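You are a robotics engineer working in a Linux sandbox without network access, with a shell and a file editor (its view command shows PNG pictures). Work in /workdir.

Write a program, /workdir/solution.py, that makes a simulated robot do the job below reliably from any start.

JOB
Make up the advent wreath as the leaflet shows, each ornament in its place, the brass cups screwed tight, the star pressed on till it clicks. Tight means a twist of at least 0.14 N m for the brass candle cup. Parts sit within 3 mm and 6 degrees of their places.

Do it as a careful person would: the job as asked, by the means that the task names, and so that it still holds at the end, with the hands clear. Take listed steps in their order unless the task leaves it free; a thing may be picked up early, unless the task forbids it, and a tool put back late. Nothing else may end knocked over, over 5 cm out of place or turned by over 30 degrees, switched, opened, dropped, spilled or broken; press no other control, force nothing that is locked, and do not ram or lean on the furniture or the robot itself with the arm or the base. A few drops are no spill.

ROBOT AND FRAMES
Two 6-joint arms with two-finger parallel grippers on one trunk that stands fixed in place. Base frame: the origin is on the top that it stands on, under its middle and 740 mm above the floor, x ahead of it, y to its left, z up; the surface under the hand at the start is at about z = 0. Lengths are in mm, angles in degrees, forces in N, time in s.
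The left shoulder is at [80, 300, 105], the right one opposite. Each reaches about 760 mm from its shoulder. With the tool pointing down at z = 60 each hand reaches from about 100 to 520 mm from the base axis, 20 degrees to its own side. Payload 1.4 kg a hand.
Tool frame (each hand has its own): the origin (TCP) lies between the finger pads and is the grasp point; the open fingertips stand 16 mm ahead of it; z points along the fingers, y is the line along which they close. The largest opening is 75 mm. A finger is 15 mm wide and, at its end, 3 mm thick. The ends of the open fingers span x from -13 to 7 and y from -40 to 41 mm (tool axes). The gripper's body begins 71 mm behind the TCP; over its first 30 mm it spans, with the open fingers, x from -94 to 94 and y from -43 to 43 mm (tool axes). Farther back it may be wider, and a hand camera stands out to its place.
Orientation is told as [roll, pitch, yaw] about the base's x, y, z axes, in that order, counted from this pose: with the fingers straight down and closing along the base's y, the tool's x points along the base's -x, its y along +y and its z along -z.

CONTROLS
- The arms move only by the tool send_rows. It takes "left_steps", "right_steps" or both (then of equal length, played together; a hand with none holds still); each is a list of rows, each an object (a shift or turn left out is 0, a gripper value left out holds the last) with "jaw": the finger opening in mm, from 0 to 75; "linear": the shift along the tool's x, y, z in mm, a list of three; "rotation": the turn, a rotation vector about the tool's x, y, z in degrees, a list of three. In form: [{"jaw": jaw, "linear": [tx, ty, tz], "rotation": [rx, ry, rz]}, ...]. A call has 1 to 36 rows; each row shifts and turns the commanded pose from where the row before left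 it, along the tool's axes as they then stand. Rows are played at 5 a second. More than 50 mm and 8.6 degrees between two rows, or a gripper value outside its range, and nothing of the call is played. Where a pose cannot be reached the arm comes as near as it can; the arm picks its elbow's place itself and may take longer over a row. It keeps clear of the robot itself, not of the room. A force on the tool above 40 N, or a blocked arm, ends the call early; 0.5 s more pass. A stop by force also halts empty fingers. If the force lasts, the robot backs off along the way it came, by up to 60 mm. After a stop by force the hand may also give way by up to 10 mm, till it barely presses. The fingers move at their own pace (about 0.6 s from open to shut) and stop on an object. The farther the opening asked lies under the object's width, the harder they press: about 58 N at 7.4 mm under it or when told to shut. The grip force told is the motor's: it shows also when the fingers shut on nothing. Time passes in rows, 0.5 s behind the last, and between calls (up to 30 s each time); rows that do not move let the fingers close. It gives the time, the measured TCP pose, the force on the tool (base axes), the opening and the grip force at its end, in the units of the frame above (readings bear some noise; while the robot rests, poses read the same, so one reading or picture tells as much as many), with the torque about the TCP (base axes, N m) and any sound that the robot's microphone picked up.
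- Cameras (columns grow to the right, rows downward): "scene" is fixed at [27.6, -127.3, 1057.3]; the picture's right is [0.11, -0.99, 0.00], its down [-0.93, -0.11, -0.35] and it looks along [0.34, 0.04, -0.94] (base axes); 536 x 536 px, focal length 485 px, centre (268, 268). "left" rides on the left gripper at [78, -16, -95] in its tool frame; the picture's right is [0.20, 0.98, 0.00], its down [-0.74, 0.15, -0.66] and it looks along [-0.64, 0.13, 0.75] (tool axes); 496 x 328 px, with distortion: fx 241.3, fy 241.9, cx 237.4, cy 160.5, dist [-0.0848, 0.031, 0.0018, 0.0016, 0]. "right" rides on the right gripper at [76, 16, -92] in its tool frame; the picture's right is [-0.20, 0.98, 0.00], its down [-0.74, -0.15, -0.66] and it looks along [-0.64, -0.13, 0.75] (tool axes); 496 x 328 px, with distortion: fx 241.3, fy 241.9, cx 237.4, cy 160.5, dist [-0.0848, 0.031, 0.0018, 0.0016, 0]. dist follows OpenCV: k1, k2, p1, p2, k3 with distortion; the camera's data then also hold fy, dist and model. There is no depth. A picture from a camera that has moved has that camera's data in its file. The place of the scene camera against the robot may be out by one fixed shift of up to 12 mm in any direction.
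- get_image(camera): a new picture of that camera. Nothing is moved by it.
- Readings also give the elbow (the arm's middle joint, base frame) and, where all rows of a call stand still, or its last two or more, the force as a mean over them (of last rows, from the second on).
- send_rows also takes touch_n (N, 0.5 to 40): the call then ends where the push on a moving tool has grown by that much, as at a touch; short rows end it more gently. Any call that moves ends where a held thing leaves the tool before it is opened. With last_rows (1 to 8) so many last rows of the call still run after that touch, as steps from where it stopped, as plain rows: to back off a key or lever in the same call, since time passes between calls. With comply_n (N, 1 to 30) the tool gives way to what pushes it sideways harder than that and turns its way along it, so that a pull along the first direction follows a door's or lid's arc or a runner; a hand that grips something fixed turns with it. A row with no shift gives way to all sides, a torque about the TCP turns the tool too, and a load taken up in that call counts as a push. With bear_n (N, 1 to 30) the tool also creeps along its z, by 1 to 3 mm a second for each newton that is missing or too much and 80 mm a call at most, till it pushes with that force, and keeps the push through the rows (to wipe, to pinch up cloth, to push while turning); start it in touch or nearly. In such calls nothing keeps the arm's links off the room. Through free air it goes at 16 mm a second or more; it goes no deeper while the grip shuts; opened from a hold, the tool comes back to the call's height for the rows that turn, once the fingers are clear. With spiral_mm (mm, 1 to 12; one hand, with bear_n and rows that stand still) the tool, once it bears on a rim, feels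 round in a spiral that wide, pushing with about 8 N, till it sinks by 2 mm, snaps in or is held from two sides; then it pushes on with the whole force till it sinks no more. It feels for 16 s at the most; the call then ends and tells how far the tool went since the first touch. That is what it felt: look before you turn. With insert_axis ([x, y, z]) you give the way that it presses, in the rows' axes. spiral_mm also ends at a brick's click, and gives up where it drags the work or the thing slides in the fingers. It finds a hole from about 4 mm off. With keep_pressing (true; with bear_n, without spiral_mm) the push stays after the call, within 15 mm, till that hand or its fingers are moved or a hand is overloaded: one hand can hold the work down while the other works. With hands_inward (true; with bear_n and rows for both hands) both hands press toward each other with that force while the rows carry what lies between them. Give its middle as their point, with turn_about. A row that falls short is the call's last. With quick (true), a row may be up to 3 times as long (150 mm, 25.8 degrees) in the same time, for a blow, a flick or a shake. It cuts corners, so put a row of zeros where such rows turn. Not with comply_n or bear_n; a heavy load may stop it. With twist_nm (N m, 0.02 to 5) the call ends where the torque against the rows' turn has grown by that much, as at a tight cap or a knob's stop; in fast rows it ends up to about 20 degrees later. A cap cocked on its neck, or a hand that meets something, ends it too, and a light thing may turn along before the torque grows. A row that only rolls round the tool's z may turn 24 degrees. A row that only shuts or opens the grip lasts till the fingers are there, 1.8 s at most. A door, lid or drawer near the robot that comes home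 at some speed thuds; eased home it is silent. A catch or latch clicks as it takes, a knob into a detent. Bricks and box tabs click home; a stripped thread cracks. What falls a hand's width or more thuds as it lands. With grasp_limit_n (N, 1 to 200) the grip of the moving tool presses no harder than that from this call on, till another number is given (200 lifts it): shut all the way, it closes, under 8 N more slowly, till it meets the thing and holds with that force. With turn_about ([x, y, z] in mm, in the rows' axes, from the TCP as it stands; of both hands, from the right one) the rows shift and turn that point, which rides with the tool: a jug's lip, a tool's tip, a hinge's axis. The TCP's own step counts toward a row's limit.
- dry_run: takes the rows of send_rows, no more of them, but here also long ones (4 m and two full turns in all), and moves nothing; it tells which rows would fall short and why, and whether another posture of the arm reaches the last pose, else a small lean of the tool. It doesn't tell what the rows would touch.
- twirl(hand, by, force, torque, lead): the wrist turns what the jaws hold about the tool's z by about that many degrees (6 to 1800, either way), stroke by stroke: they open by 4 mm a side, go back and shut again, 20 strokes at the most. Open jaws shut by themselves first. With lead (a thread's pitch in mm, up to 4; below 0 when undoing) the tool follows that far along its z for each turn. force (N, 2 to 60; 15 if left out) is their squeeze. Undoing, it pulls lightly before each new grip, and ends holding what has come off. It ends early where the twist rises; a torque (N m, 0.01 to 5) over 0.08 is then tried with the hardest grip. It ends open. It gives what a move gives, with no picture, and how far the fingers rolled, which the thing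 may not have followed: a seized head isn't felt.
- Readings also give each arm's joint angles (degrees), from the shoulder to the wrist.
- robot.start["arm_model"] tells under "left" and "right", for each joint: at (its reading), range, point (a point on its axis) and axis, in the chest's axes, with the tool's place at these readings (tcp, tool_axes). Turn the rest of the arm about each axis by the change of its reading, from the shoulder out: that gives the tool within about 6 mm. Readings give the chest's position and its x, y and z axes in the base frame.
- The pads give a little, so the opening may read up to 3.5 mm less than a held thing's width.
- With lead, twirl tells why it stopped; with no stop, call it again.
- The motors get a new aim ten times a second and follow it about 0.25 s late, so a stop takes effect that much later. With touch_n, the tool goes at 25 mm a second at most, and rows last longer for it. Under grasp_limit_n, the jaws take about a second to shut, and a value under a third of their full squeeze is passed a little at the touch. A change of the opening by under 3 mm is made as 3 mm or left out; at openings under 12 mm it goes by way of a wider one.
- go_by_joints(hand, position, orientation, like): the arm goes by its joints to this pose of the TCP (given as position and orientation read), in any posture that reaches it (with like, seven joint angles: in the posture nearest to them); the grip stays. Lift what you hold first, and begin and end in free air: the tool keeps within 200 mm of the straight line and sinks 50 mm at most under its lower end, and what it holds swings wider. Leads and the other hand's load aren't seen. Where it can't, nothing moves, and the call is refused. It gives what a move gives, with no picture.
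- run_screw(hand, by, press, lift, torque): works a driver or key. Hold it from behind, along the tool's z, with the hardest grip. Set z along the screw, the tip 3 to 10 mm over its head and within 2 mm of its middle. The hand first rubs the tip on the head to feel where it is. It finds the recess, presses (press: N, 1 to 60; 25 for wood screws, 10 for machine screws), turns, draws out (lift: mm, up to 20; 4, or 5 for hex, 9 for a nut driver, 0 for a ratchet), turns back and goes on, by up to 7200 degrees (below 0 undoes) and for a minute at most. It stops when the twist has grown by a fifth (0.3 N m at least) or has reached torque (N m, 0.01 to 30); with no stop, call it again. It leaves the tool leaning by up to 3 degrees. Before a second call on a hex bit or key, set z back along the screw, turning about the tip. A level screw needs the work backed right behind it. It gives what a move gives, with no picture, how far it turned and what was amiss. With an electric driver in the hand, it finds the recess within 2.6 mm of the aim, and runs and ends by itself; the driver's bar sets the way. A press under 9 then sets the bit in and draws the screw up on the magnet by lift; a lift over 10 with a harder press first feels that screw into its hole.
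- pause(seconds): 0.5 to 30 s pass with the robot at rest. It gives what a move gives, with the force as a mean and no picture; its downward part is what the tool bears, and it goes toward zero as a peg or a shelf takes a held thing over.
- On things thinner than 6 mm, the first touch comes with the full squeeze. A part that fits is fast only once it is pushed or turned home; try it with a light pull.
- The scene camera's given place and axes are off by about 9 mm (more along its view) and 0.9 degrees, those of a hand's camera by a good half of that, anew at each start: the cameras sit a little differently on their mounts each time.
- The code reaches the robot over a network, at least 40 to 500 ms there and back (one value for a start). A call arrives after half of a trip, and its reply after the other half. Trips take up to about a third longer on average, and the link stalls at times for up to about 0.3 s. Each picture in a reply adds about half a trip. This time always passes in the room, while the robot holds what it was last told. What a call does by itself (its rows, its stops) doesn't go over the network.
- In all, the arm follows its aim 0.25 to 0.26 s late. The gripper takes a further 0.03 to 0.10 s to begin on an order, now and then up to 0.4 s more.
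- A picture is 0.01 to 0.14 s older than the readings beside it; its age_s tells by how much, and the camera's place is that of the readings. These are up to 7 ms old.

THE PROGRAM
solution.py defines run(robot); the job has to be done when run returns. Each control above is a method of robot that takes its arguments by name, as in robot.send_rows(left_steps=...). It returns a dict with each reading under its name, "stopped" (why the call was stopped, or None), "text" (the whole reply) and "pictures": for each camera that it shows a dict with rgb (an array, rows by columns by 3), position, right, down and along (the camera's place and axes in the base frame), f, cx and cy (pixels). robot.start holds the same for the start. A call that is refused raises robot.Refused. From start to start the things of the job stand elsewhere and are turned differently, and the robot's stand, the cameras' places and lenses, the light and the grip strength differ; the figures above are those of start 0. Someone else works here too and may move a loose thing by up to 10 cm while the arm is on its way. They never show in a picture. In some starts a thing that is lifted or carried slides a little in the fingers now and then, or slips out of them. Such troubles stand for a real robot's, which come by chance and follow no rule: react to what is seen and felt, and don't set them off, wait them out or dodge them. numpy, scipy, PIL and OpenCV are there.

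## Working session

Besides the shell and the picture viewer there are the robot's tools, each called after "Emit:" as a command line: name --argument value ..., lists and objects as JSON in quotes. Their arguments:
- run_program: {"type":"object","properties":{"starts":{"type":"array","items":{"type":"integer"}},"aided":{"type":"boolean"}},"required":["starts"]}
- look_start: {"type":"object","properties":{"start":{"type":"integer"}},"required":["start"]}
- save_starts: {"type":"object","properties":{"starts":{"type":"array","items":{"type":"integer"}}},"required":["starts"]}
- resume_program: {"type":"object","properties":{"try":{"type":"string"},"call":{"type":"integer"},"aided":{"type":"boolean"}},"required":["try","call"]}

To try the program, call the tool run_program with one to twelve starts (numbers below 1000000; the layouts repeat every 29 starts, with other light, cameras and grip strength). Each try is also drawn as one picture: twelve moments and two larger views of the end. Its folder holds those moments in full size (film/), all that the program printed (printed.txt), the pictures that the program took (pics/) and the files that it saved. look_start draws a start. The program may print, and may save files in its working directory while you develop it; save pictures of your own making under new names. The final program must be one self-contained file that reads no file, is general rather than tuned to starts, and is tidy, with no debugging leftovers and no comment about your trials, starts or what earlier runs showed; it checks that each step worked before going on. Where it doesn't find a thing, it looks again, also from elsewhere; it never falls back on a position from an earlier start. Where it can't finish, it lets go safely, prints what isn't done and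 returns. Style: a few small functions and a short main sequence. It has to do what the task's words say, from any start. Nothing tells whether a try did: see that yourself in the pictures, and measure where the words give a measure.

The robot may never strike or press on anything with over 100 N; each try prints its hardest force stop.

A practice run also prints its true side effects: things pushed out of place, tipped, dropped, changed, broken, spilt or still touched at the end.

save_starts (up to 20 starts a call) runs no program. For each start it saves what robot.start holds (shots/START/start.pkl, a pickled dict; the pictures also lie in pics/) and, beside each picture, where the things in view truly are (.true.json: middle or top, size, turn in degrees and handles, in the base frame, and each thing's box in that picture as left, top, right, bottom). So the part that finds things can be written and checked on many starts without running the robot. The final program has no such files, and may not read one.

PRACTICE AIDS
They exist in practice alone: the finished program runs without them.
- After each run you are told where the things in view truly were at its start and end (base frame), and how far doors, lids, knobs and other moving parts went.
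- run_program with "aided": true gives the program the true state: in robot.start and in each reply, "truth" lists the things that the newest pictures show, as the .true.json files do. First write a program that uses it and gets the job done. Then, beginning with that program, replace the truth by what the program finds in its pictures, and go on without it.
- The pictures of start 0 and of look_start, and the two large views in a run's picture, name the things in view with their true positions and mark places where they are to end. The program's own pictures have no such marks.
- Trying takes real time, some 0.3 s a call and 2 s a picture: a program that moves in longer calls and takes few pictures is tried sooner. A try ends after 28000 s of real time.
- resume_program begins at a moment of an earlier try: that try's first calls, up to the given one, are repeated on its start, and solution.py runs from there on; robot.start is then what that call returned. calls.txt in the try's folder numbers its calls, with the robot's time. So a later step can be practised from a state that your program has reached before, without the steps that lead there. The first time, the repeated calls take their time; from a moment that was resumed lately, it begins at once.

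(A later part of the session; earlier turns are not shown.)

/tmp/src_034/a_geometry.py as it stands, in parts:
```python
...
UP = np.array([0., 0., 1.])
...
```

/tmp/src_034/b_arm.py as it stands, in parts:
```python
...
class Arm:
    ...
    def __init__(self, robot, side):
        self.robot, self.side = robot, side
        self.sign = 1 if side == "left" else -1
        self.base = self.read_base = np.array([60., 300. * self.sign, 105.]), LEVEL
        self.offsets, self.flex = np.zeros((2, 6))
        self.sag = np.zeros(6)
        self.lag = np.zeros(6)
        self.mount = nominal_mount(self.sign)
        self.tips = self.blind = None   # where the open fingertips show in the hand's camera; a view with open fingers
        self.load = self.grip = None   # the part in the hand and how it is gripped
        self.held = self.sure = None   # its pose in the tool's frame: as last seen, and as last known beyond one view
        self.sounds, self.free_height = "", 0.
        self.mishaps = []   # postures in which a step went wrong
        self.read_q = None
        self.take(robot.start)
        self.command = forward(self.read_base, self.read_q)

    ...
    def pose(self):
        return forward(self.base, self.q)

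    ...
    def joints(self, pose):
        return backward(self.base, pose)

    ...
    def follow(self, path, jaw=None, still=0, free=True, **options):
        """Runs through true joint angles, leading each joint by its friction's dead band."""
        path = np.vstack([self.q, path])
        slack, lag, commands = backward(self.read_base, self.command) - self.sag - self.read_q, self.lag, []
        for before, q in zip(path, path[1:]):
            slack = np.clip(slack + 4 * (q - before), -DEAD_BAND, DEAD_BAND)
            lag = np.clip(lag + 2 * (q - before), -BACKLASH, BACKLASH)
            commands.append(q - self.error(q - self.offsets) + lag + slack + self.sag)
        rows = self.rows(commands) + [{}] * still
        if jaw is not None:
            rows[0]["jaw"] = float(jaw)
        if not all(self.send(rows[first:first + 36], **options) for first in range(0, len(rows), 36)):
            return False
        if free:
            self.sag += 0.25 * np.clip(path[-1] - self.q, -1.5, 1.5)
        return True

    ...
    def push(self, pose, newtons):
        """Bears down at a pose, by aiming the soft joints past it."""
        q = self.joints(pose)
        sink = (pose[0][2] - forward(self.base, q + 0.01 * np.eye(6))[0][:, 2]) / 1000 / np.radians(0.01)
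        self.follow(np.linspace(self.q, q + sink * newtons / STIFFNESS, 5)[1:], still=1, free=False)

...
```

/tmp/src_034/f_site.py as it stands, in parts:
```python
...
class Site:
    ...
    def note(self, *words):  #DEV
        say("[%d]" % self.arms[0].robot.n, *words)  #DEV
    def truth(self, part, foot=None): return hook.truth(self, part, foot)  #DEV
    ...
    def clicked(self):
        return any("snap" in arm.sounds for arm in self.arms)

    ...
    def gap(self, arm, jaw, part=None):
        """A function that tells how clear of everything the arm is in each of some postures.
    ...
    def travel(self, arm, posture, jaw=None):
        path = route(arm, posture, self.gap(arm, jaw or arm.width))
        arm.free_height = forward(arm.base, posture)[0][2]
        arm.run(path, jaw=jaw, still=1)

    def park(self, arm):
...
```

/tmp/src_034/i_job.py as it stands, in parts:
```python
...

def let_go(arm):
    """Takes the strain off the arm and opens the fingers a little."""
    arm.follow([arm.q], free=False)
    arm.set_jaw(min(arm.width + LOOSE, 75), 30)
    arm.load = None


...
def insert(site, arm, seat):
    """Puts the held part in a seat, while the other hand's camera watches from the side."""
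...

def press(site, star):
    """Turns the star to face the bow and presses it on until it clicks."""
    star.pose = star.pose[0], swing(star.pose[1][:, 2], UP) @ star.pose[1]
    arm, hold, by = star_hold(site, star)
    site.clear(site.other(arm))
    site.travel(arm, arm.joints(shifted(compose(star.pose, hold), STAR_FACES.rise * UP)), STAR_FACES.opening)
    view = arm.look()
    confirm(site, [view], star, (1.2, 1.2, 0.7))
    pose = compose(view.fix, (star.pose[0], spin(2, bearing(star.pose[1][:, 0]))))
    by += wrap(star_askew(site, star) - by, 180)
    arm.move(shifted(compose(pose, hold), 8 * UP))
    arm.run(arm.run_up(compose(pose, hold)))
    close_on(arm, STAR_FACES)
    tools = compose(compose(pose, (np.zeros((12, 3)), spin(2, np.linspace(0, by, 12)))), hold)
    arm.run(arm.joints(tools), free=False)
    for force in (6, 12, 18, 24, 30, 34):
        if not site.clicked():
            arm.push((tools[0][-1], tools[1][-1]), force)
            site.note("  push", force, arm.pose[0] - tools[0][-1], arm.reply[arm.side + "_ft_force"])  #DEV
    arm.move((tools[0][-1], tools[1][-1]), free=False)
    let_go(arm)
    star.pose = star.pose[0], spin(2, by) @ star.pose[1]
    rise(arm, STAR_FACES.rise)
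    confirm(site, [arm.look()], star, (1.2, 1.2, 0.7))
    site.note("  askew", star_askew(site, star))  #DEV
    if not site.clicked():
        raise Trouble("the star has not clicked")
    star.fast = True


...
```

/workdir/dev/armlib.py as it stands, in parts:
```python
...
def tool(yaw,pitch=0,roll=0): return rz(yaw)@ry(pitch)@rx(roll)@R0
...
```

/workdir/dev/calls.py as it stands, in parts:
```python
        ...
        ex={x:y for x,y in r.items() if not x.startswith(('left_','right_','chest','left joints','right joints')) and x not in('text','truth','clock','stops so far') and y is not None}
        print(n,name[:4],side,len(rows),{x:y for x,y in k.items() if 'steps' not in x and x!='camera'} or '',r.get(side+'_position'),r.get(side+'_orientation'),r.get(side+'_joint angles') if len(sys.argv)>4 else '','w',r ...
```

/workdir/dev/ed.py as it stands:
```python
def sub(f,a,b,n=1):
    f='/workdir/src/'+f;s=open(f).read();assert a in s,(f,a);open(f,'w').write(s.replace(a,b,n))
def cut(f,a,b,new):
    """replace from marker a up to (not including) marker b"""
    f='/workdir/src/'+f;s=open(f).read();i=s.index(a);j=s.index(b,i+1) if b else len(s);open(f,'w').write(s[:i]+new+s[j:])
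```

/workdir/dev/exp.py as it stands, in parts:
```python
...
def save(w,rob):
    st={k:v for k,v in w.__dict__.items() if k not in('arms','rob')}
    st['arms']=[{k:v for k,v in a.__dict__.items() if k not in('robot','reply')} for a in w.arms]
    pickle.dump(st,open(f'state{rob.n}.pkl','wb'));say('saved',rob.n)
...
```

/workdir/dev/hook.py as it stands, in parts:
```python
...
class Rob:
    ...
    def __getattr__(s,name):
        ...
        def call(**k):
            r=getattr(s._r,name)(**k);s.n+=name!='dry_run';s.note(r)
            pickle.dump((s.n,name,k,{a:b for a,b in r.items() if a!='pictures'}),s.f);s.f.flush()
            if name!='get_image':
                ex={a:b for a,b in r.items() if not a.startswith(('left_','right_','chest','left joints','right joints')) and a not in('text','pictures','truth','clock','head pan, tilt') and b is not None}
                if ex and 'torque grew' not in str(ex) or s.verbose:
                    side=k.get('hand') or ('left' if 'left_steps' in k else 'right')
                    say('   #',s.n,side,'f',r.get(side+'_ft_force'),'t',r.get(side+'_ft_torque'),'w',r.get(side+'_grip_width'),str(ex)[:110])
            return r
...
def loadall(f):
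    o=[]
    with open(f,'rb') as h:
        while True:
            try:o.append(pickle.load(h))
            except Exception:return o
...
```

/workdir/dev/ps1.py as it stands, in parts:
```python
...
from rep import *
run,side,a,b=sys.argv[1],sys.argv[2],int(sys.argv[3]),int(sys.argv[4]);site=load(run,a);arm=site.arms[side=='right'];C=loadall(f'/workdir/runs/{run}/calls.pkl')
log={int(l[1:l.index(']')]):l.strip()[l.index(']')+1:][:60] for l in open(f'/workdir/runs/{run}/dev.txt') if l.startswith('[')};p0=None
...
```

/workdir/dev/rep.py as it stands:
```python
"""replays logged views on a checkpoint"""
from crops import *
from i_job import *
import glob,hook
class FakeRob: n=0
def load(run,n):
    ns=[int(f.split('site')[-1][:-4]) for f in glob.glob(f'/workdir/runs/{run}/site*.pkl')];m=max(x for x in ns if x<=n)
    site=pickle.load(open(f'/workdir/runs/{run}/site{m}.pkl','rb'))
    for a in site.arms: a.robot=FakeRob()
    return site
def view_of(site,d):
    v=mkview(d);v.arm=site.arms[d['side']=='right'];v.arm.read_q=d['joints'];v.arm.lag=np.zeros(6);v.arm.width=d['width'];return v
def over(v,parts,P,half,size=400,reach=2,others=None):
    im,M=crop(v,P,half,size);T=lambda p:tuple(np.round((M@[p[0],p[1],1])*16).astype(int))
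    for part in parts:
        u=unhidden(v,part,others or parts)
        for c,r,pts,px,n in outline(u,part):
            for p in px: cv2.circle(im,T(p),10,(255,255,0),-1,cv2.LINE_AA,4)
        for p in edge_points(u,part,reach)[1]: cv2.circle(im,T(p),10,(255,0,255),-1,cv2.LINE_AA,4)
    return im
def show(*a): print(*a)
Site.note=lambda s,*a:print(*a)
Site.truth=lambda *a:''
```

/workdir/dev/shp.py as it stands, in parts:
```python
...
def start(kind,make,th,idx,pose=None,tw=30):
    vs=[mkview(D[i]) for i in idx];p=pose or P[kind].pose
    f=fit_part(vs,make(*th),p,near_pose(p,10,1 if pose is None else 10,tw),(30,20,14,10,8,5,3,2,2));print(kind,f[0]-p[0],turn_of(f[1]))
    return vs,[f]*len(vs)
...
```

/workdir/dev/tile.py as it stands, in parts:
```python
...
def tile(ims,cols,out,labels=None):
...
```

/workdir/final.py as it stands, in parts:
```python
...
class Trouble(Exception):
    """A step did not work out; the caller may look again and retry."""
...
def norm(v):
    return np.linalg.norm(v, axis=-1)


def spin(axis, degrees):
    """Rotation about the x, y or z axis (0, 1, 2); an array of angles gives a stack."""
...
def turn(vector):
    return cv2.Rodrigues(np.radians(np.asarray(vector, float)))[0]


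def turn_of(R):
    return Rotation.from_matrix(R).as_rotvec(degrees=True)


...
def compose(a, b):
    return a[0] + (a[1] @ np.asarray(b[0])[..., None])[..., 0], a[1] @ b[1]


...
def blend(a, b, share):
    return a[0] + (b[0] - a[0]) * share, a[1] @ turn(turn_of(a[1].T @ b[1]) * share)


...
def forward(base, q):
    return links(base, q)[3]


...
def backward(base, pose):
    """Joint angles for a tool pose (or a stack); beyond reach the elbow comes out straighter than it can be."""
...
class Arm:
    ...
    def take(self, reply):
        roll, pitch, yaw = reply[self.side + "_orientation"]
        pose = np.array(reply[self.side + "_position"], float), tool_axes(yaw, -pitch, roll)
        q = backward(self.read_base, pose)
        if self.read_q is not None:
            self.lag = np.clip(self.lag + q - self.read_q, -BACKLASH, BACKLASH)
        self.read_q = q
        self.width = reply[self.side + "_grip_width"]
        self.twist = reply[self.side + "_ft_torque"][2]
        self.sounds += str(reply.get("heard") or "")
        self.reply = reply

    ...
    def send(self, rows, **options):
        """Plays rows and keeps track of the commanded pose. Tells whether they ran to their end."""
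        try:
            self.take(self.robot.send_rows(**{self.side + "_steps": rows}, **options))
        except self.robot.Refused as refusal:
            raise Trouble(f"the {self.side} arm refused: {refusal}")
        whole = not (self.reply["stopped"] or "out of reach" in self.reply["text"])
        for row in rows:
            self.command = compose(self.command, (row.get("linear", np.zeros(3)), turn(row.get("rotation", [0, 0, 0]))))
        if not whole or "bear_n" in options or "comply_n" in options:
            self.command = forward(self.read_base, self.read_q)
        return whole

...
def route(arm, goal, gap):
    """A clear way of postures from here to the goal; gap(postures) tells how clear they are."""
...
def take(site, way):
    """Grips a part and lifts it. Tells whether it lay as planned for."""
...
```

```bash
cd /workdir/dev; export OMP_NUM_THREADS=1; python - <<'E'
from rep import *
run='034_start10'
for n,name,k,r in loadall(f'/workdir/runs/{run}/calls.pkl'):
    if name=='send_rows' and 554<n<568:
        side='left' if 'left_steps' in k else 'right'
        print(n,side,len(k[side+'_steps']),{a:b for a,b in k.items() if 'steps' not in a},r['stopped'],r[side+'_position'],r[side+'_joint angles'] if side+'_joint angles' in r else [a for a in r if 'joint' in a])
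        print('    ',r['text'][:330].replace('\n',' | '))
E
```

```text
555 right 5 {} None [362.9, -3.5, 143.0] [20.5, 34.6, 0.0, 91.9, 63.0, 17.8, 88.5]
     clock: 1269.0 | left_position: [233.5, -15.2, 249.6] | left_orientation: [-23.4, -24.6, 29.1] | left_ft_force: [0.4, 1.6, -0.5] | left_ft_torque: [-0.05, 0.02, -0.04] | left_grip_width: 75.0 | left_gripper_force: 0.1 | left_joint angles: [65.8, 3.6, 0.0, 75.3, 77.6, 114.5, 84.6] | left_elbow: [75.1, 267.0, 369.0] | right_position: [362.9, -3.5, 1
558 right 1 {} None [363.1, -3.0, 144.3] [20.5, 34.5, 0.0, 92.1, 63.0, 17.4, 89.1]
     clock: 1271.0 | left_position: [233.5, -15.2, 249.6] | left_orientation: [-23.4, -24.6, 29.1] | left_ft_force: [-0.4, 1.2, -0.5] | left_ft_torque: [-0.09, 0.01, -0.03] | left_grip_width: 75.0 | left_gripper_force: 0.1 | left_joint angles: [65.8, 3.6, 0.0, 75.3, 77.6, 114.5, 84.6] | left_elbow: [75.1, 267.0, 369.0] | right_position: [363.1, -3.0, 
559 right 2 {'grasp_limit_n': 30} None [362.7, -3.2, 144.3] [20.5, 34.6, 0.0, 92.1, 63.2, 17.4, 88.9]
     clock: 1272.3 | left_position: [233.5, -15.2, 249.6] | left_orientation: [-23.4, -24.6, 29.1] | left_ft_force: [0.1, 1.3, -0.5] | left_mean force: [-0.06, 1.07, -1.09] | left_ft_torque: [-0.03, 0.02, -0.08] | left_grip_width: 75.0 | left_gripper_force: 0.0 | left_joint angles: [65.8, 3.6, 0.0, 75.3, 77.6, 114.5, 84.6] | left_elbow: [75.1, 267.0, 
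560 right 4 {} None [363.3, -3.6, 172.1] [20.5, 32.5, 0.0, 88.7, 68.8, 17.4, 89.2]
     clock: 1273.8 | left_position: [233.5, -15.2, 249.7] | left_orientation: [-23.4, -24.6, 29.1] | left_ft_force: [-0.1, 1.4, 0.4] | left_ft_torque: [-0.02, 0.05, -0.06] | left_grip_width: 75.0 | left_gripper_force: 0.1 | left_joint angles: [65.8, 3.6, 0.0, 75.3, 77.6, 114.5, 84.6] | left_elbow: [75.1, 267.0, 369.0] | right_position: [363.3, -3.6, 1
563 left 14 {} None [326.1, 292.5, 253.6] [-1.3, -12.5, 0.0, 87.7, 74.9, 85.6, 1.1]
     clock: 1278.1 | left_position: [326.1, 292.5, 253.6] | left_orientation: [-5.0, -29.8, 2.6] | left_ft_force: [2.5, -0.6, 2.3] | left_mean force: [1.61, -0.4, 2.1] | left_ft_torque: [0.04, 0.01, 0.04] | left_grip_width: 75.0 | left_gripper_force: 0.0 | left_joint angles: [-1.3, -12.5, 0.0, 87.7, 74.9, 85.6, 1.1] | left_elbow: [23.0, 299.1, 363.0] | 
564 right 29 {} None [366.5, 19.6, 196.5] [48.6, 21.9, 0.0, 64.4, 65.2, 105.1, 35.7]
     clock: 1284.8 | left_position: [326.0, 292.6, 253.5] | left_orientation: [-5.0, -29.8, 2.6] | left_ft_force: [0.5, -1.5, 2.2] | left_mean force: [1.77, -0.78, 1.97] | left_ft_torque: [-0.01, 0.05, 0.04] | left_grip_width: 75.0 | left_gripper_force: 0.1 | left_joint angles: [-1.4, -12.5, 0.0, 87.7, 74.9, 85.6, 1.1] | left_elbow: [23.0, 299.1, 363.
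566 right 5 {} None [370.9, 17.7, 169.4] [48.4, 20.9, 0.0, 72.2, 58.7, 106.2, 35.4]
     clock: 1287.0 | left_position: [326.0, 292.6, 253.4] | left_orientation: [-5.0, -29.8, 2.6] | left_ft_force: [2.3, -1.0, 2.1] | left_ft_torque: [0.0, 0.01, 0.07] | left_grip_width: 75.0 | left_gripper_force: 0.2 | left_joint angles: [-1.4, -12.5, 0.0, 87.8, 74.9, 85.6, 1.1] | left_elbow: [23.0, 299.1, 363.0] | right_position: [370.9, 17.7, 169.4]
567 right 6 {} None [372.3, 20.6, 166.8] [48.4, 20.5, 0.0, 73.6, 56.7, 105.5, 35.0]
     clock: 1288.9 | left_position: [326.0, 292.6, 253.4] | left_orientation: [-5.0, -29.8, 2.6] | left_ft_force: [2.1, 0.3, 1.2] | left_ft_torque: [0.03, 0.02, 0.02] | left_grip_width: 75.0 | left_gripper_force: 0.0 | left_joint angles: [-1.4, -12.5, 0.0, 87.8, 74.9, 85.6, 1.1] | left_elbow: [23.0, 299.1, 363.0] | right_position: [372.3, 20.6, 166.8]
```

```bash
cd /workdir/dev; export OMP_NUM_THREADS=1; python - <<'E'
from rep import *
run='034_start10'
C=loadall(f'/workdir/runs/{run}/calls.pkl')
site=load(run,565);arm=site.arms[1]
ns=sorted(int(f.split('site')[-1][:-4]) for f in glob.glob(f'/workdir/runs/{run}/site*.pkl'));m=max(x for x in ns if x<=565)
cmd=arm.command
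for n,name,k,r in C:
    if name=='send_rows' and 'right_steps' in k and m<n<600:
        for row in k['right_steps']: cmd=compose(cmd,(row.get('linear',np.zeros(3)),turn(row.get('rotation',[0,0,0]))))
        arm.take(r);whole=not(r['stopped'] or 'out of reach' in r['text'])
        extra=[s for s in r['text'].split('\n') if not s.startswith(('left_','right_','clock','chest','truth'))]
        if n>552: print(n,len(k['right_steps']),'cmd-read',(backward(arm.read_base,cmd)-arm.read_q).round(1),whole,str(extra)[:200])
        if not whole: cmd=forward(arm.read_base,arm.read_q)
for n,name,k,r in C:
    if n==564: print(k['right_steps'][-6:])
E
```

```text
554 2 cmd-read [ 0.1 -1.6  4.8 -6.9 -0.5  5.5] True ["right joints allow a turn about the tool's z of: [30.0, -210.0]"]
555 5 cmd-read [ 0.1 -0.8  4.6 -5.7  3.5  4.4] True ["right joints allow a turn about the tool's z of: [30.0, -210.0]"]
558 1 cmd-read [ 0.1 -1.7  4.3 -5.8  0.6  4.8] True ["right joints allow a turn about the tool's z of: [20.0, -220.0]"]
559 2 cmd-read [ 0.1 -1.6  4.2 -5.7  0.6  4.8] True ["right joints allow a turn about the tool's z of: [20.0, -220.0]"]
560 4 cmd-read [ 0.1 -3.1  3.9 -6.2  0.2  5.4] True ["right joints allow a turn about the tool's z of: [20.0, -220.0]"]
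564 29 cmd-read [ 0.4  1.6 -0.2  0.5  0.9  1.7] True ["right joints allow a turn about the tool's z of: [80.0, -160.0]"]
566 5 cmd-read [0.2 0.7 0.5 1.2 0.1 1.3] True ["right joints allow a turn about the tool's z of: [80.0, -160.0]"]
567 6 cmd-read [ 0.   0.   1.2  0.8 -0.2  1.4] True ["right joints allow a turn about the tool's z of: [80.0, -160.0]"]
568 2 cmd-read [0.1 0.1 0.4 1.  0.3 1.7] True ["right joints allow a turn about the tool's z of: [80.0, -160.0]"]
572 1 cmd-read [0.1 0.1 0.4 0.9 0.3 1.7] True ["right joints allow a turn about the tool's z of: [80.0, -160.0]"]
573 1 cmd-read [ 0.   0.2 -0.1  0.4  0.5  2. ] True ["right joints allow a turn about the tool's z of: [80.0, -160.0]"]
574 2 cmd-read [ 0.1  0.2 -0.2  0.6  0.5  1.8] True ["right joints allow a turn about the tool's z of: [80.0, -160.0]"]
575 5 cmd-read [0.1 0.9 0.1 0.5 0.5 1.8] True ["right joints allow a turn about the tool's z of: [70.0, -160.0]"]
576 16 cmd-read [ 0.8 -1.8  1.7  1.3  1.6  1.5] True ["right joints allow a turn about the tool's z of: [120.0, -130.0]"]
577 7 cmd-read [ 0.6 -1.   0.8  1.   1.4  2. ] True ["right joints allow a turn about the tool's z of: [120.0, -130.0]"]
578 4 cmd-read [ 1.2 -1.5  1.4  1.3  2.2  1.4] True ["right joints allow a turn about the tool's z of: [120.0, -130.0]"]
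579 12 cmd-read [ 1.1 -0.8  1.1  1.   1.8  1.9] True ["right joints allow a turn about the tool's z of: [120.0, -130.0]"]
580 6 cmd-read [ 1.6 -2.2  2.   0.8  2.   2. ] True ["right joints allow a turn about the tool's z of: [120.0, -130.0]"]
588 11 cmd-read [ 1.2  0.7 -0.4  0.3  0.7  2.8] True ["right joints allow a turn about the tool's z of: [110.0, -130.0]"]
590 15 cmd-read [ 0.7  1.1 -0.1  0.4  0.5  2.5] True ["right joints allow a turn about the tool's z of: [10.0, -220.0]"]
592 32 cmd-read [ 0.5  1.3 -0.9  1.1  0.7  1.5] True ["right joints allow a turn about the tool's z of: [210.0, -20.0]"]
594 24 cmd-read [ 0.8 -1.6  1.5  1.3  1.3  2.3] True ["right joints allow a turn about the tool's z of: [120.0, -130.0]"]
[{'linear': [-7.9, -0.7, -8.2], 'rotation': [1.59, -3.57, -3.42]}, {'linear': [0.0, 0.0, 0.0], 'rotation': [0.01, 0.0, 0.0]}, {'linear': [18.3, -1.5, 34.6], 'rotation': [2.71, 3.55, -1.28]}, {'linear': [12.9, -1.2, 23.9], 'rotation': [1.98, 2.58, -0.94]}, {'linear': [0.0, 0.0, 0.0], 'rotation': [0.0, 0.0, -0.0]}, {}]
```

```bash
cd /workdir/dev; export OMP_NUM_THREADS=1; cat > cm1.py <<'E'
"""cm1.py RUN side from to : tracked command against the readings"""
from rep import *
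run,side,a,b=sys.argv[1],sys.argv[2],int(sys.argv[3]),int(sys.argv[4])
C=loadall(f'/workdir/runs/{run}/calls.pkl')
site=load(run,a);arm=site.arms[side=='right']
ns=sorted(int(f.split('site')[-1][:-4]) for f in glob.glob(f'/workdir/runs/{run}/site*.pkl'));m=max(x for x in ns if x<=a)
cmd=arm.command;print('sag',arm.sag)
for n,name,k,r in C:
    if name=='send_rows' and side+'_steps' in k and m<n<=b:
        for row in k[side+'_steps']: cmd=compose(cmd,(row.get('linear',np.zeros(3)),turn(row.get('rotation',[0,0,0]))))
        arm.take(r);whole=not(r['stopped'] or 'out of reach' in r['text'])
        extra=[s for s in r['text'].split('\n') if not s.startswith(('left_','right_','clock','chest','truth')) and 'joints allow' not in s]
        p=forward(arm.read_base,arm.read_q)
        if n>=a: print(n,len(k[side+'_steps']),arm.read_q.round(),(cmd[0]-p[0]).round(),turn_of(cmd[1]@p[1].T).round(),whole,str(extra or '')[:200])
        if not whole: cmd=forward(arm.read_base,arm.read_q)
E
python cm1.py 034_start10 right 500 555
```

```text
sag [0.31 0.23 0.33 0.18 0.66 1.71]
500 4 [  3.  42.  69.  71. -21. -97.] [-10.  -5.  -0.] [ 0. -0. -1.] True 
501 5 [  3.  42.  71.  69. -21. -97.] [-12.  -4.  -7.] [-0.  1. -1.] True 
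502 2 [  3.  42.  71.  69. -21. -98.] [-12.  -5.  -7.] [-0.  1. -2.] True 
503 4 [  3.  42.  62.  77. -21. -98.] [-10.  -4.  -5.] [-0.  1. -1.] True 
505 36 [ 20.  29.  89.  64. -68.  85.] [-4.  1. -2.] [ 0.  1. -2.] True 
506 3 [ 21.  29.  91.  63. -70.  92.] [-4.  1. -0.] [ 0.  1. -1.] True 
510 5 [ 21.  25. 100.  47. -68. 100.] [-2. -1. -8.] [-0.  1. -1.] True 
511 5 [ 20.  25. 100.  48. -68.  99.] [-2.  0. -8.] [ 0.  2. -2.] True 
514 5 [ 20.  28.  98.  53. -71.  96.] [-2. -1. -7.] [ 0.  1. -2.] True 
515 5 [ 20.  28.  98.  53. -71.  95.] [-1. -1. -7.] [ 0.  1. -2.] True 
518 5 [ 20.  31.  93.  62. -71.  90.] [-1. -1. -8.] [-0.  1. -2.] True 
519 5 [ 20.  31.  94.  61. -71.  90.] [-2. -1. -5.] [ 0.  1. -2.] True 
522 5 [ 20.  33.  90.  67. -71.  86.] [-2. -1. -7.] [-0.  1. -2.] True 
523 5 [ 20.  33.  91.  66. -71.  87.] [-2. -2. -6.] [-0.  1. -2.] True 
526 5 [ 20.  35.  88.  70. -72.  84.] [-2. -1. -8.] [-0.  1. -2.] True 
527 5 [ 20.  34.  89.  70. -72.  84.] [-2. -0. -9.] [-0.  2. -2.] True 
530 5 [ 20.  35.  88.  70. -71.  85.] [-1. -1. -8.] [-0.  1. -2.] True 
531 5 [ 20.  35.  88.  70. -71.  85.] [-2. -1. -7.] [-0.  1. -2.] True 
534 5 [ 20.  35.  89.  69. -72.  85.] [ -3.  -0. -12.] [-1.  2. -1.] True 
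537 2 [ 20.  35.  87.  72. -72.  85.] [-2. -0.  2.] [-0. -0. -1.] True 
540 5 [ 20.  33.  90.  65. -71.  88.] [-3. -1. -8.] [-0.  1. -2.] True 
543 5 [ 20.  34.  90.  66. -71.  87.] [-2. -1. -8.] [-0.  1. -2.] True 
544 5 [ 20.  34.  90.  66. -71.  87.] [-2. -0. -7.] [ 0.  1. -2.] True 
547 5 [ 20.  34.  90.  67. -72.  87.] [-1. -1. -9.] [-0.  2. -2.] True 
548 5 [ 20.  34.  89.  68. -72.  86.] [-2.  0. -8.] [-0.  1. -2.] True 
551 5 [ 20.  35.  91.  66. -72.  87.] [-3. -1. -9.] [-0.  2. -2.] True 
554 2 [ 20.  35.  91.  65. -72.  87.] [-2. -0. -9.] [-0.  2. -2.] True 
555 5 [ 20.  35.  92.  63. -72.  88.] [ -6.  -2. -24.] [-4.  1. -1.] True 
```

```bash
cd /workdir/dev; export OMP_NUM_THREADS=1; cat > cm2.py <<'E'
from rep import *
import b_arm
rows=[]
for run in sorted(glob.glob('/workdir/runs/034_*')):
    C=loadall(run+'/calls.pkl');run=run.split('/')[-1]
    ns=sorted(int(f.split('site')[-1][:-4]) for f in glob.glob(f'/workdir/runs/{run}/site*.pkl'))
    site=load(run,ns[0]);sags=[]
    for m in ns:
        s=load(run,m);sags.append([a.sag for a in s.arms])
    sags=np.array(sags);print(run,'max|sag|',abs(sags).max((0,1)).round(1),'last',sags[-1].round(1).tolist())
    for side,arm in zip(('left','right'),site.arms):
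        cmd=arm.command
        for n,name,k,r in C:
            if name=='send_rows' and side+'_steps' in k and n>ns[0]:
                for row in k[side+'_steps']: cmd=compose(cmd,(row.get('linear',np.zeros(3)),turn(row.get('rotation',[0,0,0]))))
                arm.take(r);whole=not(r['stopped'] or 'out of reach' in r['text'])
                if len(k[side+'_steps'])>7 and k[side+'_steps'][-1]=={} and whole and 'twist_nm' not in k:
                    rows.append(np.r_[int(run.split('start')[1]),n,arm.read_q,backward(arm.read_base,cmd)-arm.read_q])
                if not whole: cmd=forward(arm.read_base,arm.read_q)
rows=np.array(rows);np.save('/tmp/cm2.npy',rows)
for lo,hi in ((0,20),(20,40),(40,55),(55,65),(65,75),(75,90)):
    s=(abs(rows[:,6])>=lo)&(abs(rows[:,6])<hi);print(lo,hi,s.sum(),'mean',rows[s,8:].mean(0).round(1),'sd',rows[s,8:].std(0).round(1),'max',abs(rows[s,8:]).max(0).round(1))
E
python cm2.py
```

```text
034_start10 max|sag| [1.1 1.4 2.3 2.8 1.3 2.5] last [[0.2, 0.1, -0.2, 0.0, -0.1, 0.3], [1.1, -1.1, 1.4, -0.0, 1.3, 2.3]]
034_start15 max|sag| [0.6 0.6 1.3 2.2 0.8 0.7] last [[0.1, 0.0, -0.1, -0.4, 0.2, 0.5], [-0.3, -0.6, 1.3, -1.3, 0.6, 0.0]]
034_start19 max|sag| [0.8 0.7 1.4 1.5 0.3 0.9] last [[0.2, 0.3, -0.5, 0.1, 0.3, 0.6], [-0.5, 0.7, -1.0, 0.9, 0.0, 0.5]]
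034_start21 max|sag| [0.5 0.6 1.  0.4 0.9 0.6] last [[0.1, -0.0, -0.2, -0.1, -0.2, 0.2], [0.1, 0.0, 0.0, -0.3, 0.8, 0.2]]
034_start24 max|sag| [0.4 0.5 0.6 0.3 0.2 1. ] last [[0.2, -0.2, -0.1, -0.0, 0.1, 0.4], [0.2, -0.3, -0.0, 0.2, 0.1, 1.0]]
034_start26 max|sag| [0.3 0.7 0.8 0.8 0.3 0.8] last [[0.2, 0.2, -0.5, 0.3, 0.3, 0.3], [0.2, -0.1, -0.8, 0.7, 0.2, 0.8]]
034_start28 max|sag| [0.6 1.3 1.7 3.2 1.3 3.1] last [[0.1, 0.1, -0.3, -0.0, 0.1, 0.3], [0.5, -0.3, -0.3, 0.5, 1.2, 1.2]]
034_start58 max|sag| [0.6 0.9 1.4 1.3 0.8 1.6] last [[0.2, -0.3, -0.6, 0.1, 0.7, 0.2], [0.5, -0.2, -0.1, 0.2, 0.8, 1.5]]
034_start69 max|sag| [0.3 0.7 1.1 1.  0.9 0.9] last [[0.2, 0.5, -0.7, 0.3, 0.4, 0.7], [0.1, 0.0, -0.1, 0.2, 0.5, 0.8]]
034_start70 max|sag| [0.7 1.1 1.4 1.2 0.9 1.8] last [[0.1, -0.1, -0.2, -0.1, 0.0, 0.5], [0.7, -0.6, -0.1, 0.8, 0.8, 1.6]]
034_start72 max|sag| [0.6 0.9 1.9 0.7 0.5 0.9] last [[0.1, -0.2, -0.2, -0.1, 0.1, 0.2], [-0.5, 0.1, -0.2, 0.7, -0.5, -0.3]]
034_start81 max|sag| [0.8 0.8 1.1 0.7 0.3 1.4] last [[0.1, 0.6, -0.9, 0.3, 0.1, 0.8], [0.4, -0.3, 0.3, 0.0, 0.2, 0.9]]
0 20 1191 mean [ 0.   0.1 -0.2  0.2  0.2  0.5] sd [0.5 0.7 0.9 0.6 0.5 0.7] max [4.6 2.8 4.2 2.3 3.1 4.8]
20 40 276 mean [ 0.1  0.3 -0.1  0.1  0.1  0.6] sd [0.6 0.7 0.9 0.7 0.5 0.9] max [5.4 2.5 3.5 3.4 2.8 6.5]
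40 55 22 mean [-0.2  0.4  0.2 -0.3  0.1  0.7] sd [0.4 0.9 0.9 1.1 0.6 0.8] max [0.8 2.  1.8 2.8 1.3 2.5]
55 65 4 mean [0.5 0.4 0.1 0.3 0.9 0.8] sd [0.3 0.2 0.3 0.6 0.4 0.5] max [1.  0.7 0.6 0.8 1.5 1.6]
65 75 1 mean [-0.5  0.6  0.4 -0.9  0.5  0.5] sd [0. 0. 0. 0. 0. 0.] max [0.5 0.6 0.4 0.9 0.5 0.5]
75 90 1 mean [ 0.1  1.8 -1.3  3.5  0.6  3.4] sd [0. 0. 0. 0. 0. 0.] max [0.1 1.8 1.3 3.5 0.6 3.4]
```

```bash
cd /workdir/dev; export OMP_NUM_THREADS=1; cat > cm3.py <<'E'
from rep import *
run,side=sys.argv[1:3]
C=loadall(f'/workdir/runs/{run}/calls.pkl')
ns=sorted(int(f.split('site')[-1][:-4]) for f in glob.glob(f'/workdir/runs/{run}/site*.pkl'))
site=load(run,ns[0]);arm=site.arms[side=='right'];cmd=arm.command;tot=0
for n,name,k,r in C:
    if name=='send_rows' and side+'_steps' in k and n>ns[0]:
        for row in k[side+'_steps']: cmd=compose(cmd,(row.get('linear',np.zeros(3)),turn(row.get('rotation',[0,0,0]))));tot+=1
        arm.take(r);whole=not(r['stopped'] or 'out of reach' in r['text']);p=forward(arm.read_base,arm.read_q)
        extra=[s for s in r['text'].split('\n') if not s.startswith(('left_','right_','clock','chest','truth','head')) and 'joints allow' not in s]
        if norm(arm.read_q-HOME)<12 and k[side+'_steps'][-1]=={} or not whole or extra: print(n,tot,(cmd[0]-p[0]).round(),turn_of(cmd[1]@p[1].T).round(1),'' if whole else 'RESET',str(extra or '')[:150])
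        if not whole: cmd=p
E
python cm3.py 034_start10 right; echo; python cm3.py 034_start28 right
```

```text
106 26 [-0. -2.  3.] [ 0.1 -0.3 -0.8]  
156 654 [-2. -3. -1.] [ -9.4   3.7 178.7] RESET ['stopped in row 6 (right hand): the torque grew by the amount asked; the commanded pose is now the measured one']
164 687 [-5. -0. -2.] [ 0.1  0.1 -1.4]  
218 711 [-7.  2.  1.] [-0.2  0.4 -1.2]  
307 747 [-10.  -0.  -2.] [-0.3  0.6 -1.6]  
401 773 [-8.  1. -1.] [-0.4  0.8 -1.8]  
497 906 [-11.   1.  -3.] [-0.2  1.1 -1.3]  
576 1156 [-13.   0.  -3.] [-0.5  1.2 -1.4]  
578 1167 [-11.   0.  -3.] [-1.1  1.2 -1.1]  
580 1185 [-12.   3.  -2.] [-0.5  0.4 -1.2]  
594 1267 [-12.   2.  -3.] [ 0.2  1.1 -1.8]  
624 1370 [-10.   4.  -1.] [-0.1  0.7 -1.6]  
631 1416 [-11. -13. -30.] [-5.5  4.7 -2. ]  ['heard: snap']
637 1440 [-11.   1.  -2.] [-0.4  0.7 -2. ]  
684 1593 [-11.   1.  -3.] [-0.1  1.3 -1.2]  
727 1730 [-9. -2. -2.] [-0.5  0.9 -2. ]  
770 1886 [-9. -0. -0.] [-0.5  0.3 -2.2]  
813 2026 [-10.   1.  -2.] [-0.4  0.9 -2.2]  
849 2058 [-9.  0. -2.] [-0.5  0.5 -1.9]  
889 2080 [-8.  0. -3.] [-0.5  0.9 -2.2]  
921 2110 [-10.  -0.  -0.] [-0.5  0.9 -2. ]  
949 2134 [-10.  -0.  -2.] [-0.3  0.7 -2.1]  
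963 2212 [-7.  1. -1.] [-0.6  0.4 -1.4]  

80 1 [ 2. -0.  3.] [ 0.1 -0.4  0.3]  
82 4 [ 2. -0.  3.] [ 0.2 -0.4  0. ]  
98 89 [-1. -0. -0.] [ 0.3 -0.2 -0.4]  
129 215 [ 3. -0.  1.] [-0.1 -0.5 -0.1]  
165 239 [ 0. -2.  0.] [-0.4  0.2 -0.8]  
214 863 [ 0. -1.  0.] [ -2.4  -1.1 163.8] RESET ['stopped in row 3 (right hand): the torque grew by the amount asked; the commanded pose is now the measured one']
222 899 [-5. -2. -0.] [-0.   0.1 -1.5]  
277 931 [-0. -1.  3.] [-0.5 -0.4 -0.8]  
387 975 [-6. -3.  5.] [-0.4 -0.6 -1.3]  
471 1018 [-5. -3.  6.] [-0.5 -0.7 -1.3]  
498 1042 [-3. -2.  4.] [-0.6 -0.2 -1.3]  
588 1142 [-4. -4.  1.] [-0.7  0.1 -1.2]  
631 1343 [-4. -1.  5.] [-0.1 -0.8 -1.5]  
646 1346 [-5.  0.  1.] [-0.8 -0.4 -0.8]  
685 1487 [-5. -2.  4.] [-0.3  0.4 -0.9]  
723 1613 [-6. -2.  3.] [-0.7  0.1 -1.6]  
761 1740 [-6. -4.  6.] [-0.7 -0.6 -1.6]  
800 1870 [-4. -2.  6.] [-0.7 -0.4 -1.8]  
832 1902 [-3. -2.  6.] [-0.6 -0.9 -1.6]  
877 1936 [-3.  0. -1.] [-0.1 -0.3 -1.1]  
915 1982 [-5. -3.  3.] [-0.7 -0.5 -1.5]  
947 2006 [-3. -3.  6.] [-0.9  0.4 -1.1]  
961 2090 [-3. -2.  3.] [ 0.  -0.4 -1.3]  
```

```bash
cd /workdir/dev; export OMP_NUM_THREADS=1; cat > cm4.py <<'E'
from rep import *
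data=[]
for run in sorted(glob.glob('/workdir/runs/034_*')):
    C=loadall(run+'/calls.pkl');run=run.split('/')[-1]
    ns=sorted(int(f.split('site')[-1][:-4]) for f in glob.glob(f'/workdir/runs/{run}/site*.pkl'))
    site=load(run,ns[0])
    for side,arm in zip(('left','right'),site.arms):
        cmd=arm.command;seq=[];slack=np.zeros(6);q=backward(arm.read_base,cmd)
        for n,name,k,r in C:
            if name=='send_rows' and side+'_steps' in k and n>ns[0]:
                T=(np.zeros(3),LEVEL);start=cmd
                for row in k[side+'_steps']:
                    T=compose(T,(row.get('linear',np.zeros(3)),turn(row.get('rotation',[0,0,0]))));q1=backward(arm.read_base,compose(cmd,T))
                    slack=np.clip(slack+(q1-q),-DEAD_BAND,DEAD_BAND);q=q1
                cmd=compose(cmd,T)
                arm.take(r);whole=not(r['stopped'] or 'out of reach' in r['text']);rows=k[side+'_steps']
                kind='travel' if len(rows)>7 and rows[-1]=={} else 'up' if 5<=len(rows)<8 and rows[-1]!={} and 'twist_nm' not in k else ''
                seq.append((T,arm.read_q.copy(),slack.copy(),whole,kind,norm(cmd[0]-start[0]),n))
                if not whole: cmd=forward(arm.read_base,arm.read_q);q=arm.read_q
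        data.append((arm.read_base,site.arms[side=='right'],load(run,ns[0]).arms[side=='right'].command,seq,run+side))
def sim(mode,gt,gu):
    E=[]
    for base,arm,cmd,seq,name in data:
        sag=np.zeros(6)
        for T,q,slack,whole,kind,far,n in seq:
            cmd=compose(cmd,T)
            if not whole: cmd=forward(base,q);continue
            if kind:
                qc=backward(base,cmd);res=qc-slack-sag-q
                if kind=='travel' and norm(q-HOME)>15: E.append(norm(forward(base,q+res)[0]-forward(base,q)[0]))
                g=gt if kind=='travel' else gu
                if mode=='joint': sag=sag+g*np.clip(res,-1.5,1.5)
                else: cmd=blend(cmd,forward(base,qc-np.clip(res,-3,3)),g)
    return len(E),np.percentile(E,[50,90,99,100]).round(1)
for m in (('joint',.25,.25),('pose',.25,.25),('pose',.4,.25),('pose',.6,.25),('pose',.4,.1),('pose',.25,.1),('pose',.15,.15)): print(m,sim(*m))
E
python cm4.py
```

```text
('joint', 0.25, 0.25) (1031, array([ 2.8,  6.3, 12.5, 21.2]))
('pose', 0.25, 0.25) (1031, array([2.1, 4.1, 6.2, 9.4]))
('pose', 0.4, 0.25) (1031, array([2.2, 4.1, 6.1, 9.3]))
('pose', 0.6, 0.25) (1031, array([2.3, 4.3, 6.3, 9.4]))
('pose', 0.4, 0.1) (1031, array([2.1, 4. , 5.9, 9.3]))
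('pose', 0.25, 0.1) (1031, array([2.1, 4. , 6.2, 9.4]))
('pose', 0.15, 0.15) (1031, array([2.1, 4. , 6.3, 9.7]))
```

```bash
cd /workdir; for d in 030_start14 030_start8 032_start3 033_start18; do echo "== $d"; grep -E "press [lr]|askew|snap|stands (star|fir)|TROUBLE.*star" runs/$d/dev.txt | sed -E 's/ f \[[^]]*\] t \[[^]]*\]//; s/\[[-0-9. ]*\] tilt.*\| err \[[^]]*\]//; s/([0-9]\.[0-9])[0-9]+/\1/g; s/ +/ /g' | cut -c1-90 | tr '\n' ';' ; echo; done
```

```text
== 030_start14
[454] stands fir 8 tilt 0 foot 17.0 yaw -164.0;[483] stands star 8 tilt 0 foot 123.0 yaw 165.0;[484] press left -51.9 -77.4 50.0;[484] TROUBLE [('star', 8)] no hand can get at the star;[507] stands star 8 tilt 0 foot 123.0 yaw 165.0;[507] askew -74.9;[507] stands fir 8 tilt 0 foot 17.0 yaw -164.0;[537] press left 11.9 -74.9 25.0;[539] stands star 8 tilt 0 foot 123.0 yaw 165.0;[539] TROUBLE [('star', 8)] the star does not stand in its seat;[562] stands star 8 tilt 0 foot 123.0 yaw 165.0;[562] askew -75.1;[562] stands fir 8 tilt 0 foot 17.0 yaw -164.0;[592] press left 11.9 -75.1 50.0;[594] stands star 8 tilt 0 foot 123.0 yaw 165.0; # 600 left w 7.0 {'heard': 'snap'};[605] stands star 8 tilt 0 foot 122.0 yaw 90.0;[605] askew -4.4;[660] stands star 8 tilt 0 foot 122.0 yaw 90.0;[660] askew -0.3;[660] stands fir 8 tilt 0 foot 17.0 yaw -165.0;[712] stands star 8 tilt 0 foot 122.0 yaw 90.0;[712] askew -1.9;[712] stands fir 8 tilt 0 foot 17.0 yaw -165.0;[765] stands star 8 tilt 0 foot 122.0 yaw 90.0;[765] askew -0.3;[765] stands fir 8 tilt 0 foot 17.0 yaw -165.0;[1064] stands star 8 tilt 0 foot 122.0 yaw 90.0;[1064] askew 0.9;[1064] stands fir 8 tilt 0 foot 17.0 yaw -165.0;
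== 030_start8
[625] stands fir 8 tilt 0 foot 17.0 yaw -56.0;[698] stands star 8 tilt 0 foot 123.0 yaw 89.0;[699] press right 11.6 0.1 20.0;[701] stands star 8 tilt 0 foot 123.0 yaw 89.0;[701] TROUBLE [('star', 8)] the star does not stand in its seat;[725] stands fir 8 tilt 0 foot 17.0 yaw -55.0;[725] stands star 8 tilt 0 foot 123.0 yaw 89.0;[725] askew 2.8;[755] press right 12.9 2.8 20.0;[757] stands star 8 tilt 0 foot 123.0 yaw 89.0; # 762 right w 7.2 {'heard': 'snap'};[767] stands star 8 tilt 0 foot 122.0 yaw 92.0;[767] askew 3.6;[1031] stands fir 8 tilt 0 foot 17.0 yaw -55.0;[1031] stands star 8 tilt 0 foot 122.0 yaw 92.0;[1031] askew 0.6;
== 032_start3
[474] stands fir 8 tilt 0 foot 17.0 yaw 38.0;[530] stands star 8 tilt 0 foot 123.0 yaw 95.0;[531] press left 13.0 -12.4 50.0;[534] stands star 8 tilt 0 foot 123.0 yaw 95.0;[537] TROUBLE [('star', 8)] the fingers closed to 13.2 mm instead of 7;[559] stands star 8 tilt 0 foot 123.0 yaw 99.0;[559] askew -16.3;[559] stands fir 8 tilt 0 foot 17.0 yaw 37.0;[589] press right 13.1 -16.3 50.0;[591] stands star 8 tilt 0 foot 123.0 yaw 99.0; # 596 right w 7.0 {'heard': 'snap'};[601] stands star 8 tilt 0 foot 122.0 yaw 84.0;[601] askew 2.2;[889] stands star 8 tilt 0 foot 122.0 yaw 84.0;[889] askew 0.1;[889] stands fir 8 tilt 0 foot 17.0 yaw 37.0;
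== 033_start18
[454] stands fir 8 tilt 0 foot 17.0 yaw -40.0;[493] stands star 8 tilt 0 foot 123.0 yaw 159.0;[494] press left 10.5 -77.5 29.9;[497] stands star 8 tilt 0 foot 123.0 yaw 159.0;[500] TROUBLE [('star', 8)] the fingers closed to 13.3 mm instead of 7;[522] stands star 8 tilt 0 foot 123.0 yaw 162.0;[522] askew -81.6;[522] stands fir 8 tilt 0 foot 17.0 yaw -40.0;[552] press right 11.8 98.3 20.0;[554] stands star 8 tilt 0 foot 123.0 yaw 162.0; # 559 right w 7.0 {'heard': 'snap'};[564] stands star 8 tilt 0 foot 122.0 yaw -100.0;[564] askew 4.7;[826] stands star 8 tilt 0 foot 122.0 yaw -100.0;[826] askew 0.4;[826] stands fir 8 tilt 0 foot 17.0 yaw -40.0;
```

```bash
cd /workdir; python - <<'E'
import sys;sys.path.insert(0,'/workdir/dev')
from ed import *
f='src/b_arm.py'
sub(f,"        self.sag = np.zeros(6)\n","")
sub(f,'''        """Runs through true joint angles, leading each joint by its friction's dead band."""''','''        """Runs through true joint angles, leading each joint by its friction's dead band.

        In free air, what it misses the end by corrects the pose that the robot is thought to aim at.
        """''')
sub(f,"backward(self.read_base, self.command) - self.sag - self.read_q","backward(self.read_base, self.command) - self.read_q")
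sub(f,"+ lag + slack + self.sag)","+ lag + slack)")
sub(f,"""            self.sag += 0.25 * np.clip(path[-1] - self.q, -1.5, 1.5)
""","""            aim = backward(self.read_base, self.command) - 0.27 * np.clip(path[-1] - self.q, -2, 2)
            self.command = forward(self.read_base, aim)
""")
f='src/f_site.py'
sub(f,"""        path = route(arm, posture, self.gap(arm, jaw or arm.width))
        arm.free_height = forward(arm.base, posture)[0][2]
        arm.run(path, jaw=jaw, still=1)
""","""        path, end = route(arm, posture, self.gap(arm, jaw or arm.width)), forward(arm.base, posture)[0]
        arm.free_height = end[2]
        arm.run(path, jaw=jaw, still=1)
        if norm(arm.pose[0] - end) > 4: self.note("  arrived", arm.side, arm.pose[0] - end)  #DEV
        for _ in range(4):
            if norm(arm.pose[0] - end) > 4.5:
                arm.run([posture], still=1)
""")
f='src/i_job.py'
cut(f,"def press(site, star):","    star.pose = star.pose[0], swing",'''def click_on(site, arm, tool):
    """Bears down on the held star, harder and harder, until it has clicked."""
    for force in (6, 12, 18, 24, 30, 34):
        if not site.clicked() and arm.pose[0][2] > tool[0][2] - 7:
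            arm.push(tool, force)
            site.note("  push", force, arm.pose[0] - tool[0], arm.reply[arm.side + "_ft_force"])  #DEV
    if not site.clicked():
        raise Trouble("the star has not clicked")


def press(site, star):
    """Presses the star on until it clicks, and turns it to face the bow."""
''')
cut(f,"    tools = compose(compose(pose, (np.zeros((12, 3))","    let_go(arm)\n    star.pose = star.pose[0], spin(2, by)",'''    click_on(site, arm, compose(pose, hold))
    tools = compose(compose(pose, (np.tile(-2 * UP, (12, 1)), spin(2, np.linspace(0, by, 12)))), hold)
    arm.run(arm.joints(tools), free=False)
    site.note("  turned", arm.pose[0] - tools[0][-1], arm.reply[arm.side + "_ft_force"], arm.reply[arm.side + "_ft_torque"], site.truth(star))  #DEV
    arm.push((tools[0][-1], tools[1][-1]), 8)
''')
sub(f,"""    if not site.clicked():
        raise Trouble("the star has not clicked")
    star.fast = True""","    star.fast = True")
E
sed -n '/^def click_on/,/star.fast = True/p' src/i_job.py; cat dev/ed.py; ls runs/034_start58/site*.pkl runs/034_start10/site*.pkl runs/034_start69/site*.pkl | tr '\n' ' '; grep -h "press [lr]" runs/034_start69/dev.txt runs/034_start72/dev.txt; ls runs/034_start72/site*.pkl | tr '\n' ' '
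```

```text
def sub(f,a,b,n=1):
    f='/workdir/src/'+f;s=open(f).read();assert a in s,(f,a);open(f,'w').write(s.replace(a,b,n))
def cut(f,a,b,new):
    """replace from marker a up to (not including) marker b"""
    f='/workdir/src/'+f;s=open(f).read();i=s.index(a);j=s.index(b,i+1) if b else len(s);open(f,'w').write(s[:i]+new+s[j:])
runs/034_start10/site163.pkl runs/034_start10/site272.pkl runs/034_start10/site363.pkl runs/034_start10/site453.pkl runs/034_start10/site496.pkl runs/034_start10/site636.pkl runs/034_start10/site683.pkl runs/034_start10/site726.pkl runs/034_start10/site74.pkl runs/034_start10/site769.pkl runs/034_start10/site812.pkl runs/034_start10/site849.pkl runs/034_start10/site889.pkl runs/034_start10/site921.pkl runs/034_start10/site949.pkl runs/034_start58/site1025.pkl runs/034_start58/site1060.pkl runs/034_start58/site1097.pkl runs/034_start58/site1128.pkl runs/034_start58/site159.pkl runs/034_start58/site262.pkl runs/034_start58/site433.pkl runs/034_start58/site528.pkl runs/034_start58/site565.pkl runs/034_start58/site75.pkl runs/034_start58/site815.pkl runs/034_start58/site854.pkl runs/034_start58/site906.pkl runs/034_start58/site945.pkl runs/034_start58/site986.pkl runs/034_start69/site1003.pkl runs/034_start69/site170.pkl runs/034_start69/site254.pkl runs/034_start69/site331.pkl runs/034_start69/site414.pkl runs/034_start69/site446.pkl runs/034_start69/site675.pkl runs/034_start69/site734.pkl runs/034_start69/site74.pkl runs/034_start69/site777.pkl runs/034_start69/site817.pkl runs/034_start69/site855.pkl runs/034_start69/site889.pkl runs/034_start69/site932.pkl runs/034_start69/site967.pkl [661] press left 12.663450030912776 -79.10878923108264 20.0
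[519] press left 12.885117930634859 -92.19879421091773 29.999999999999996
runs/034_start72/site167.pkl runs/034_start72/site261.pkl runs/034_start72/site343.pkl runs/034_start72/site431.pkl runs/034_start72/site474.pkl runs/034_start72/site531.pkl runs/034_start72/site567.pkl runs/034_start72/site608.pkl runs/034_start72/site668.pkl runs/034_start72/site706.pkl runs/034_start72/site747.pkl runs/034_start72/site75.pkl runs/034_start72/site782.pkl runs/034_start72/site813.pkl runs/034_start72/site850.pkl Traceback (most recent call last):
  File "<stdin>", line 4, in <module>
  File "/workdir/dev/ed.py", line 2, in sub
    f='/workdir/src/'+f;s=open(f).read();assert a in s,(f,a);open(f,'w').write(s.replace(a,b,n))
                          ~~~~^^^
FileNotFoundError: [Errno 2] No such file or directory: '/workdir/src/src/b_arm.py'
```

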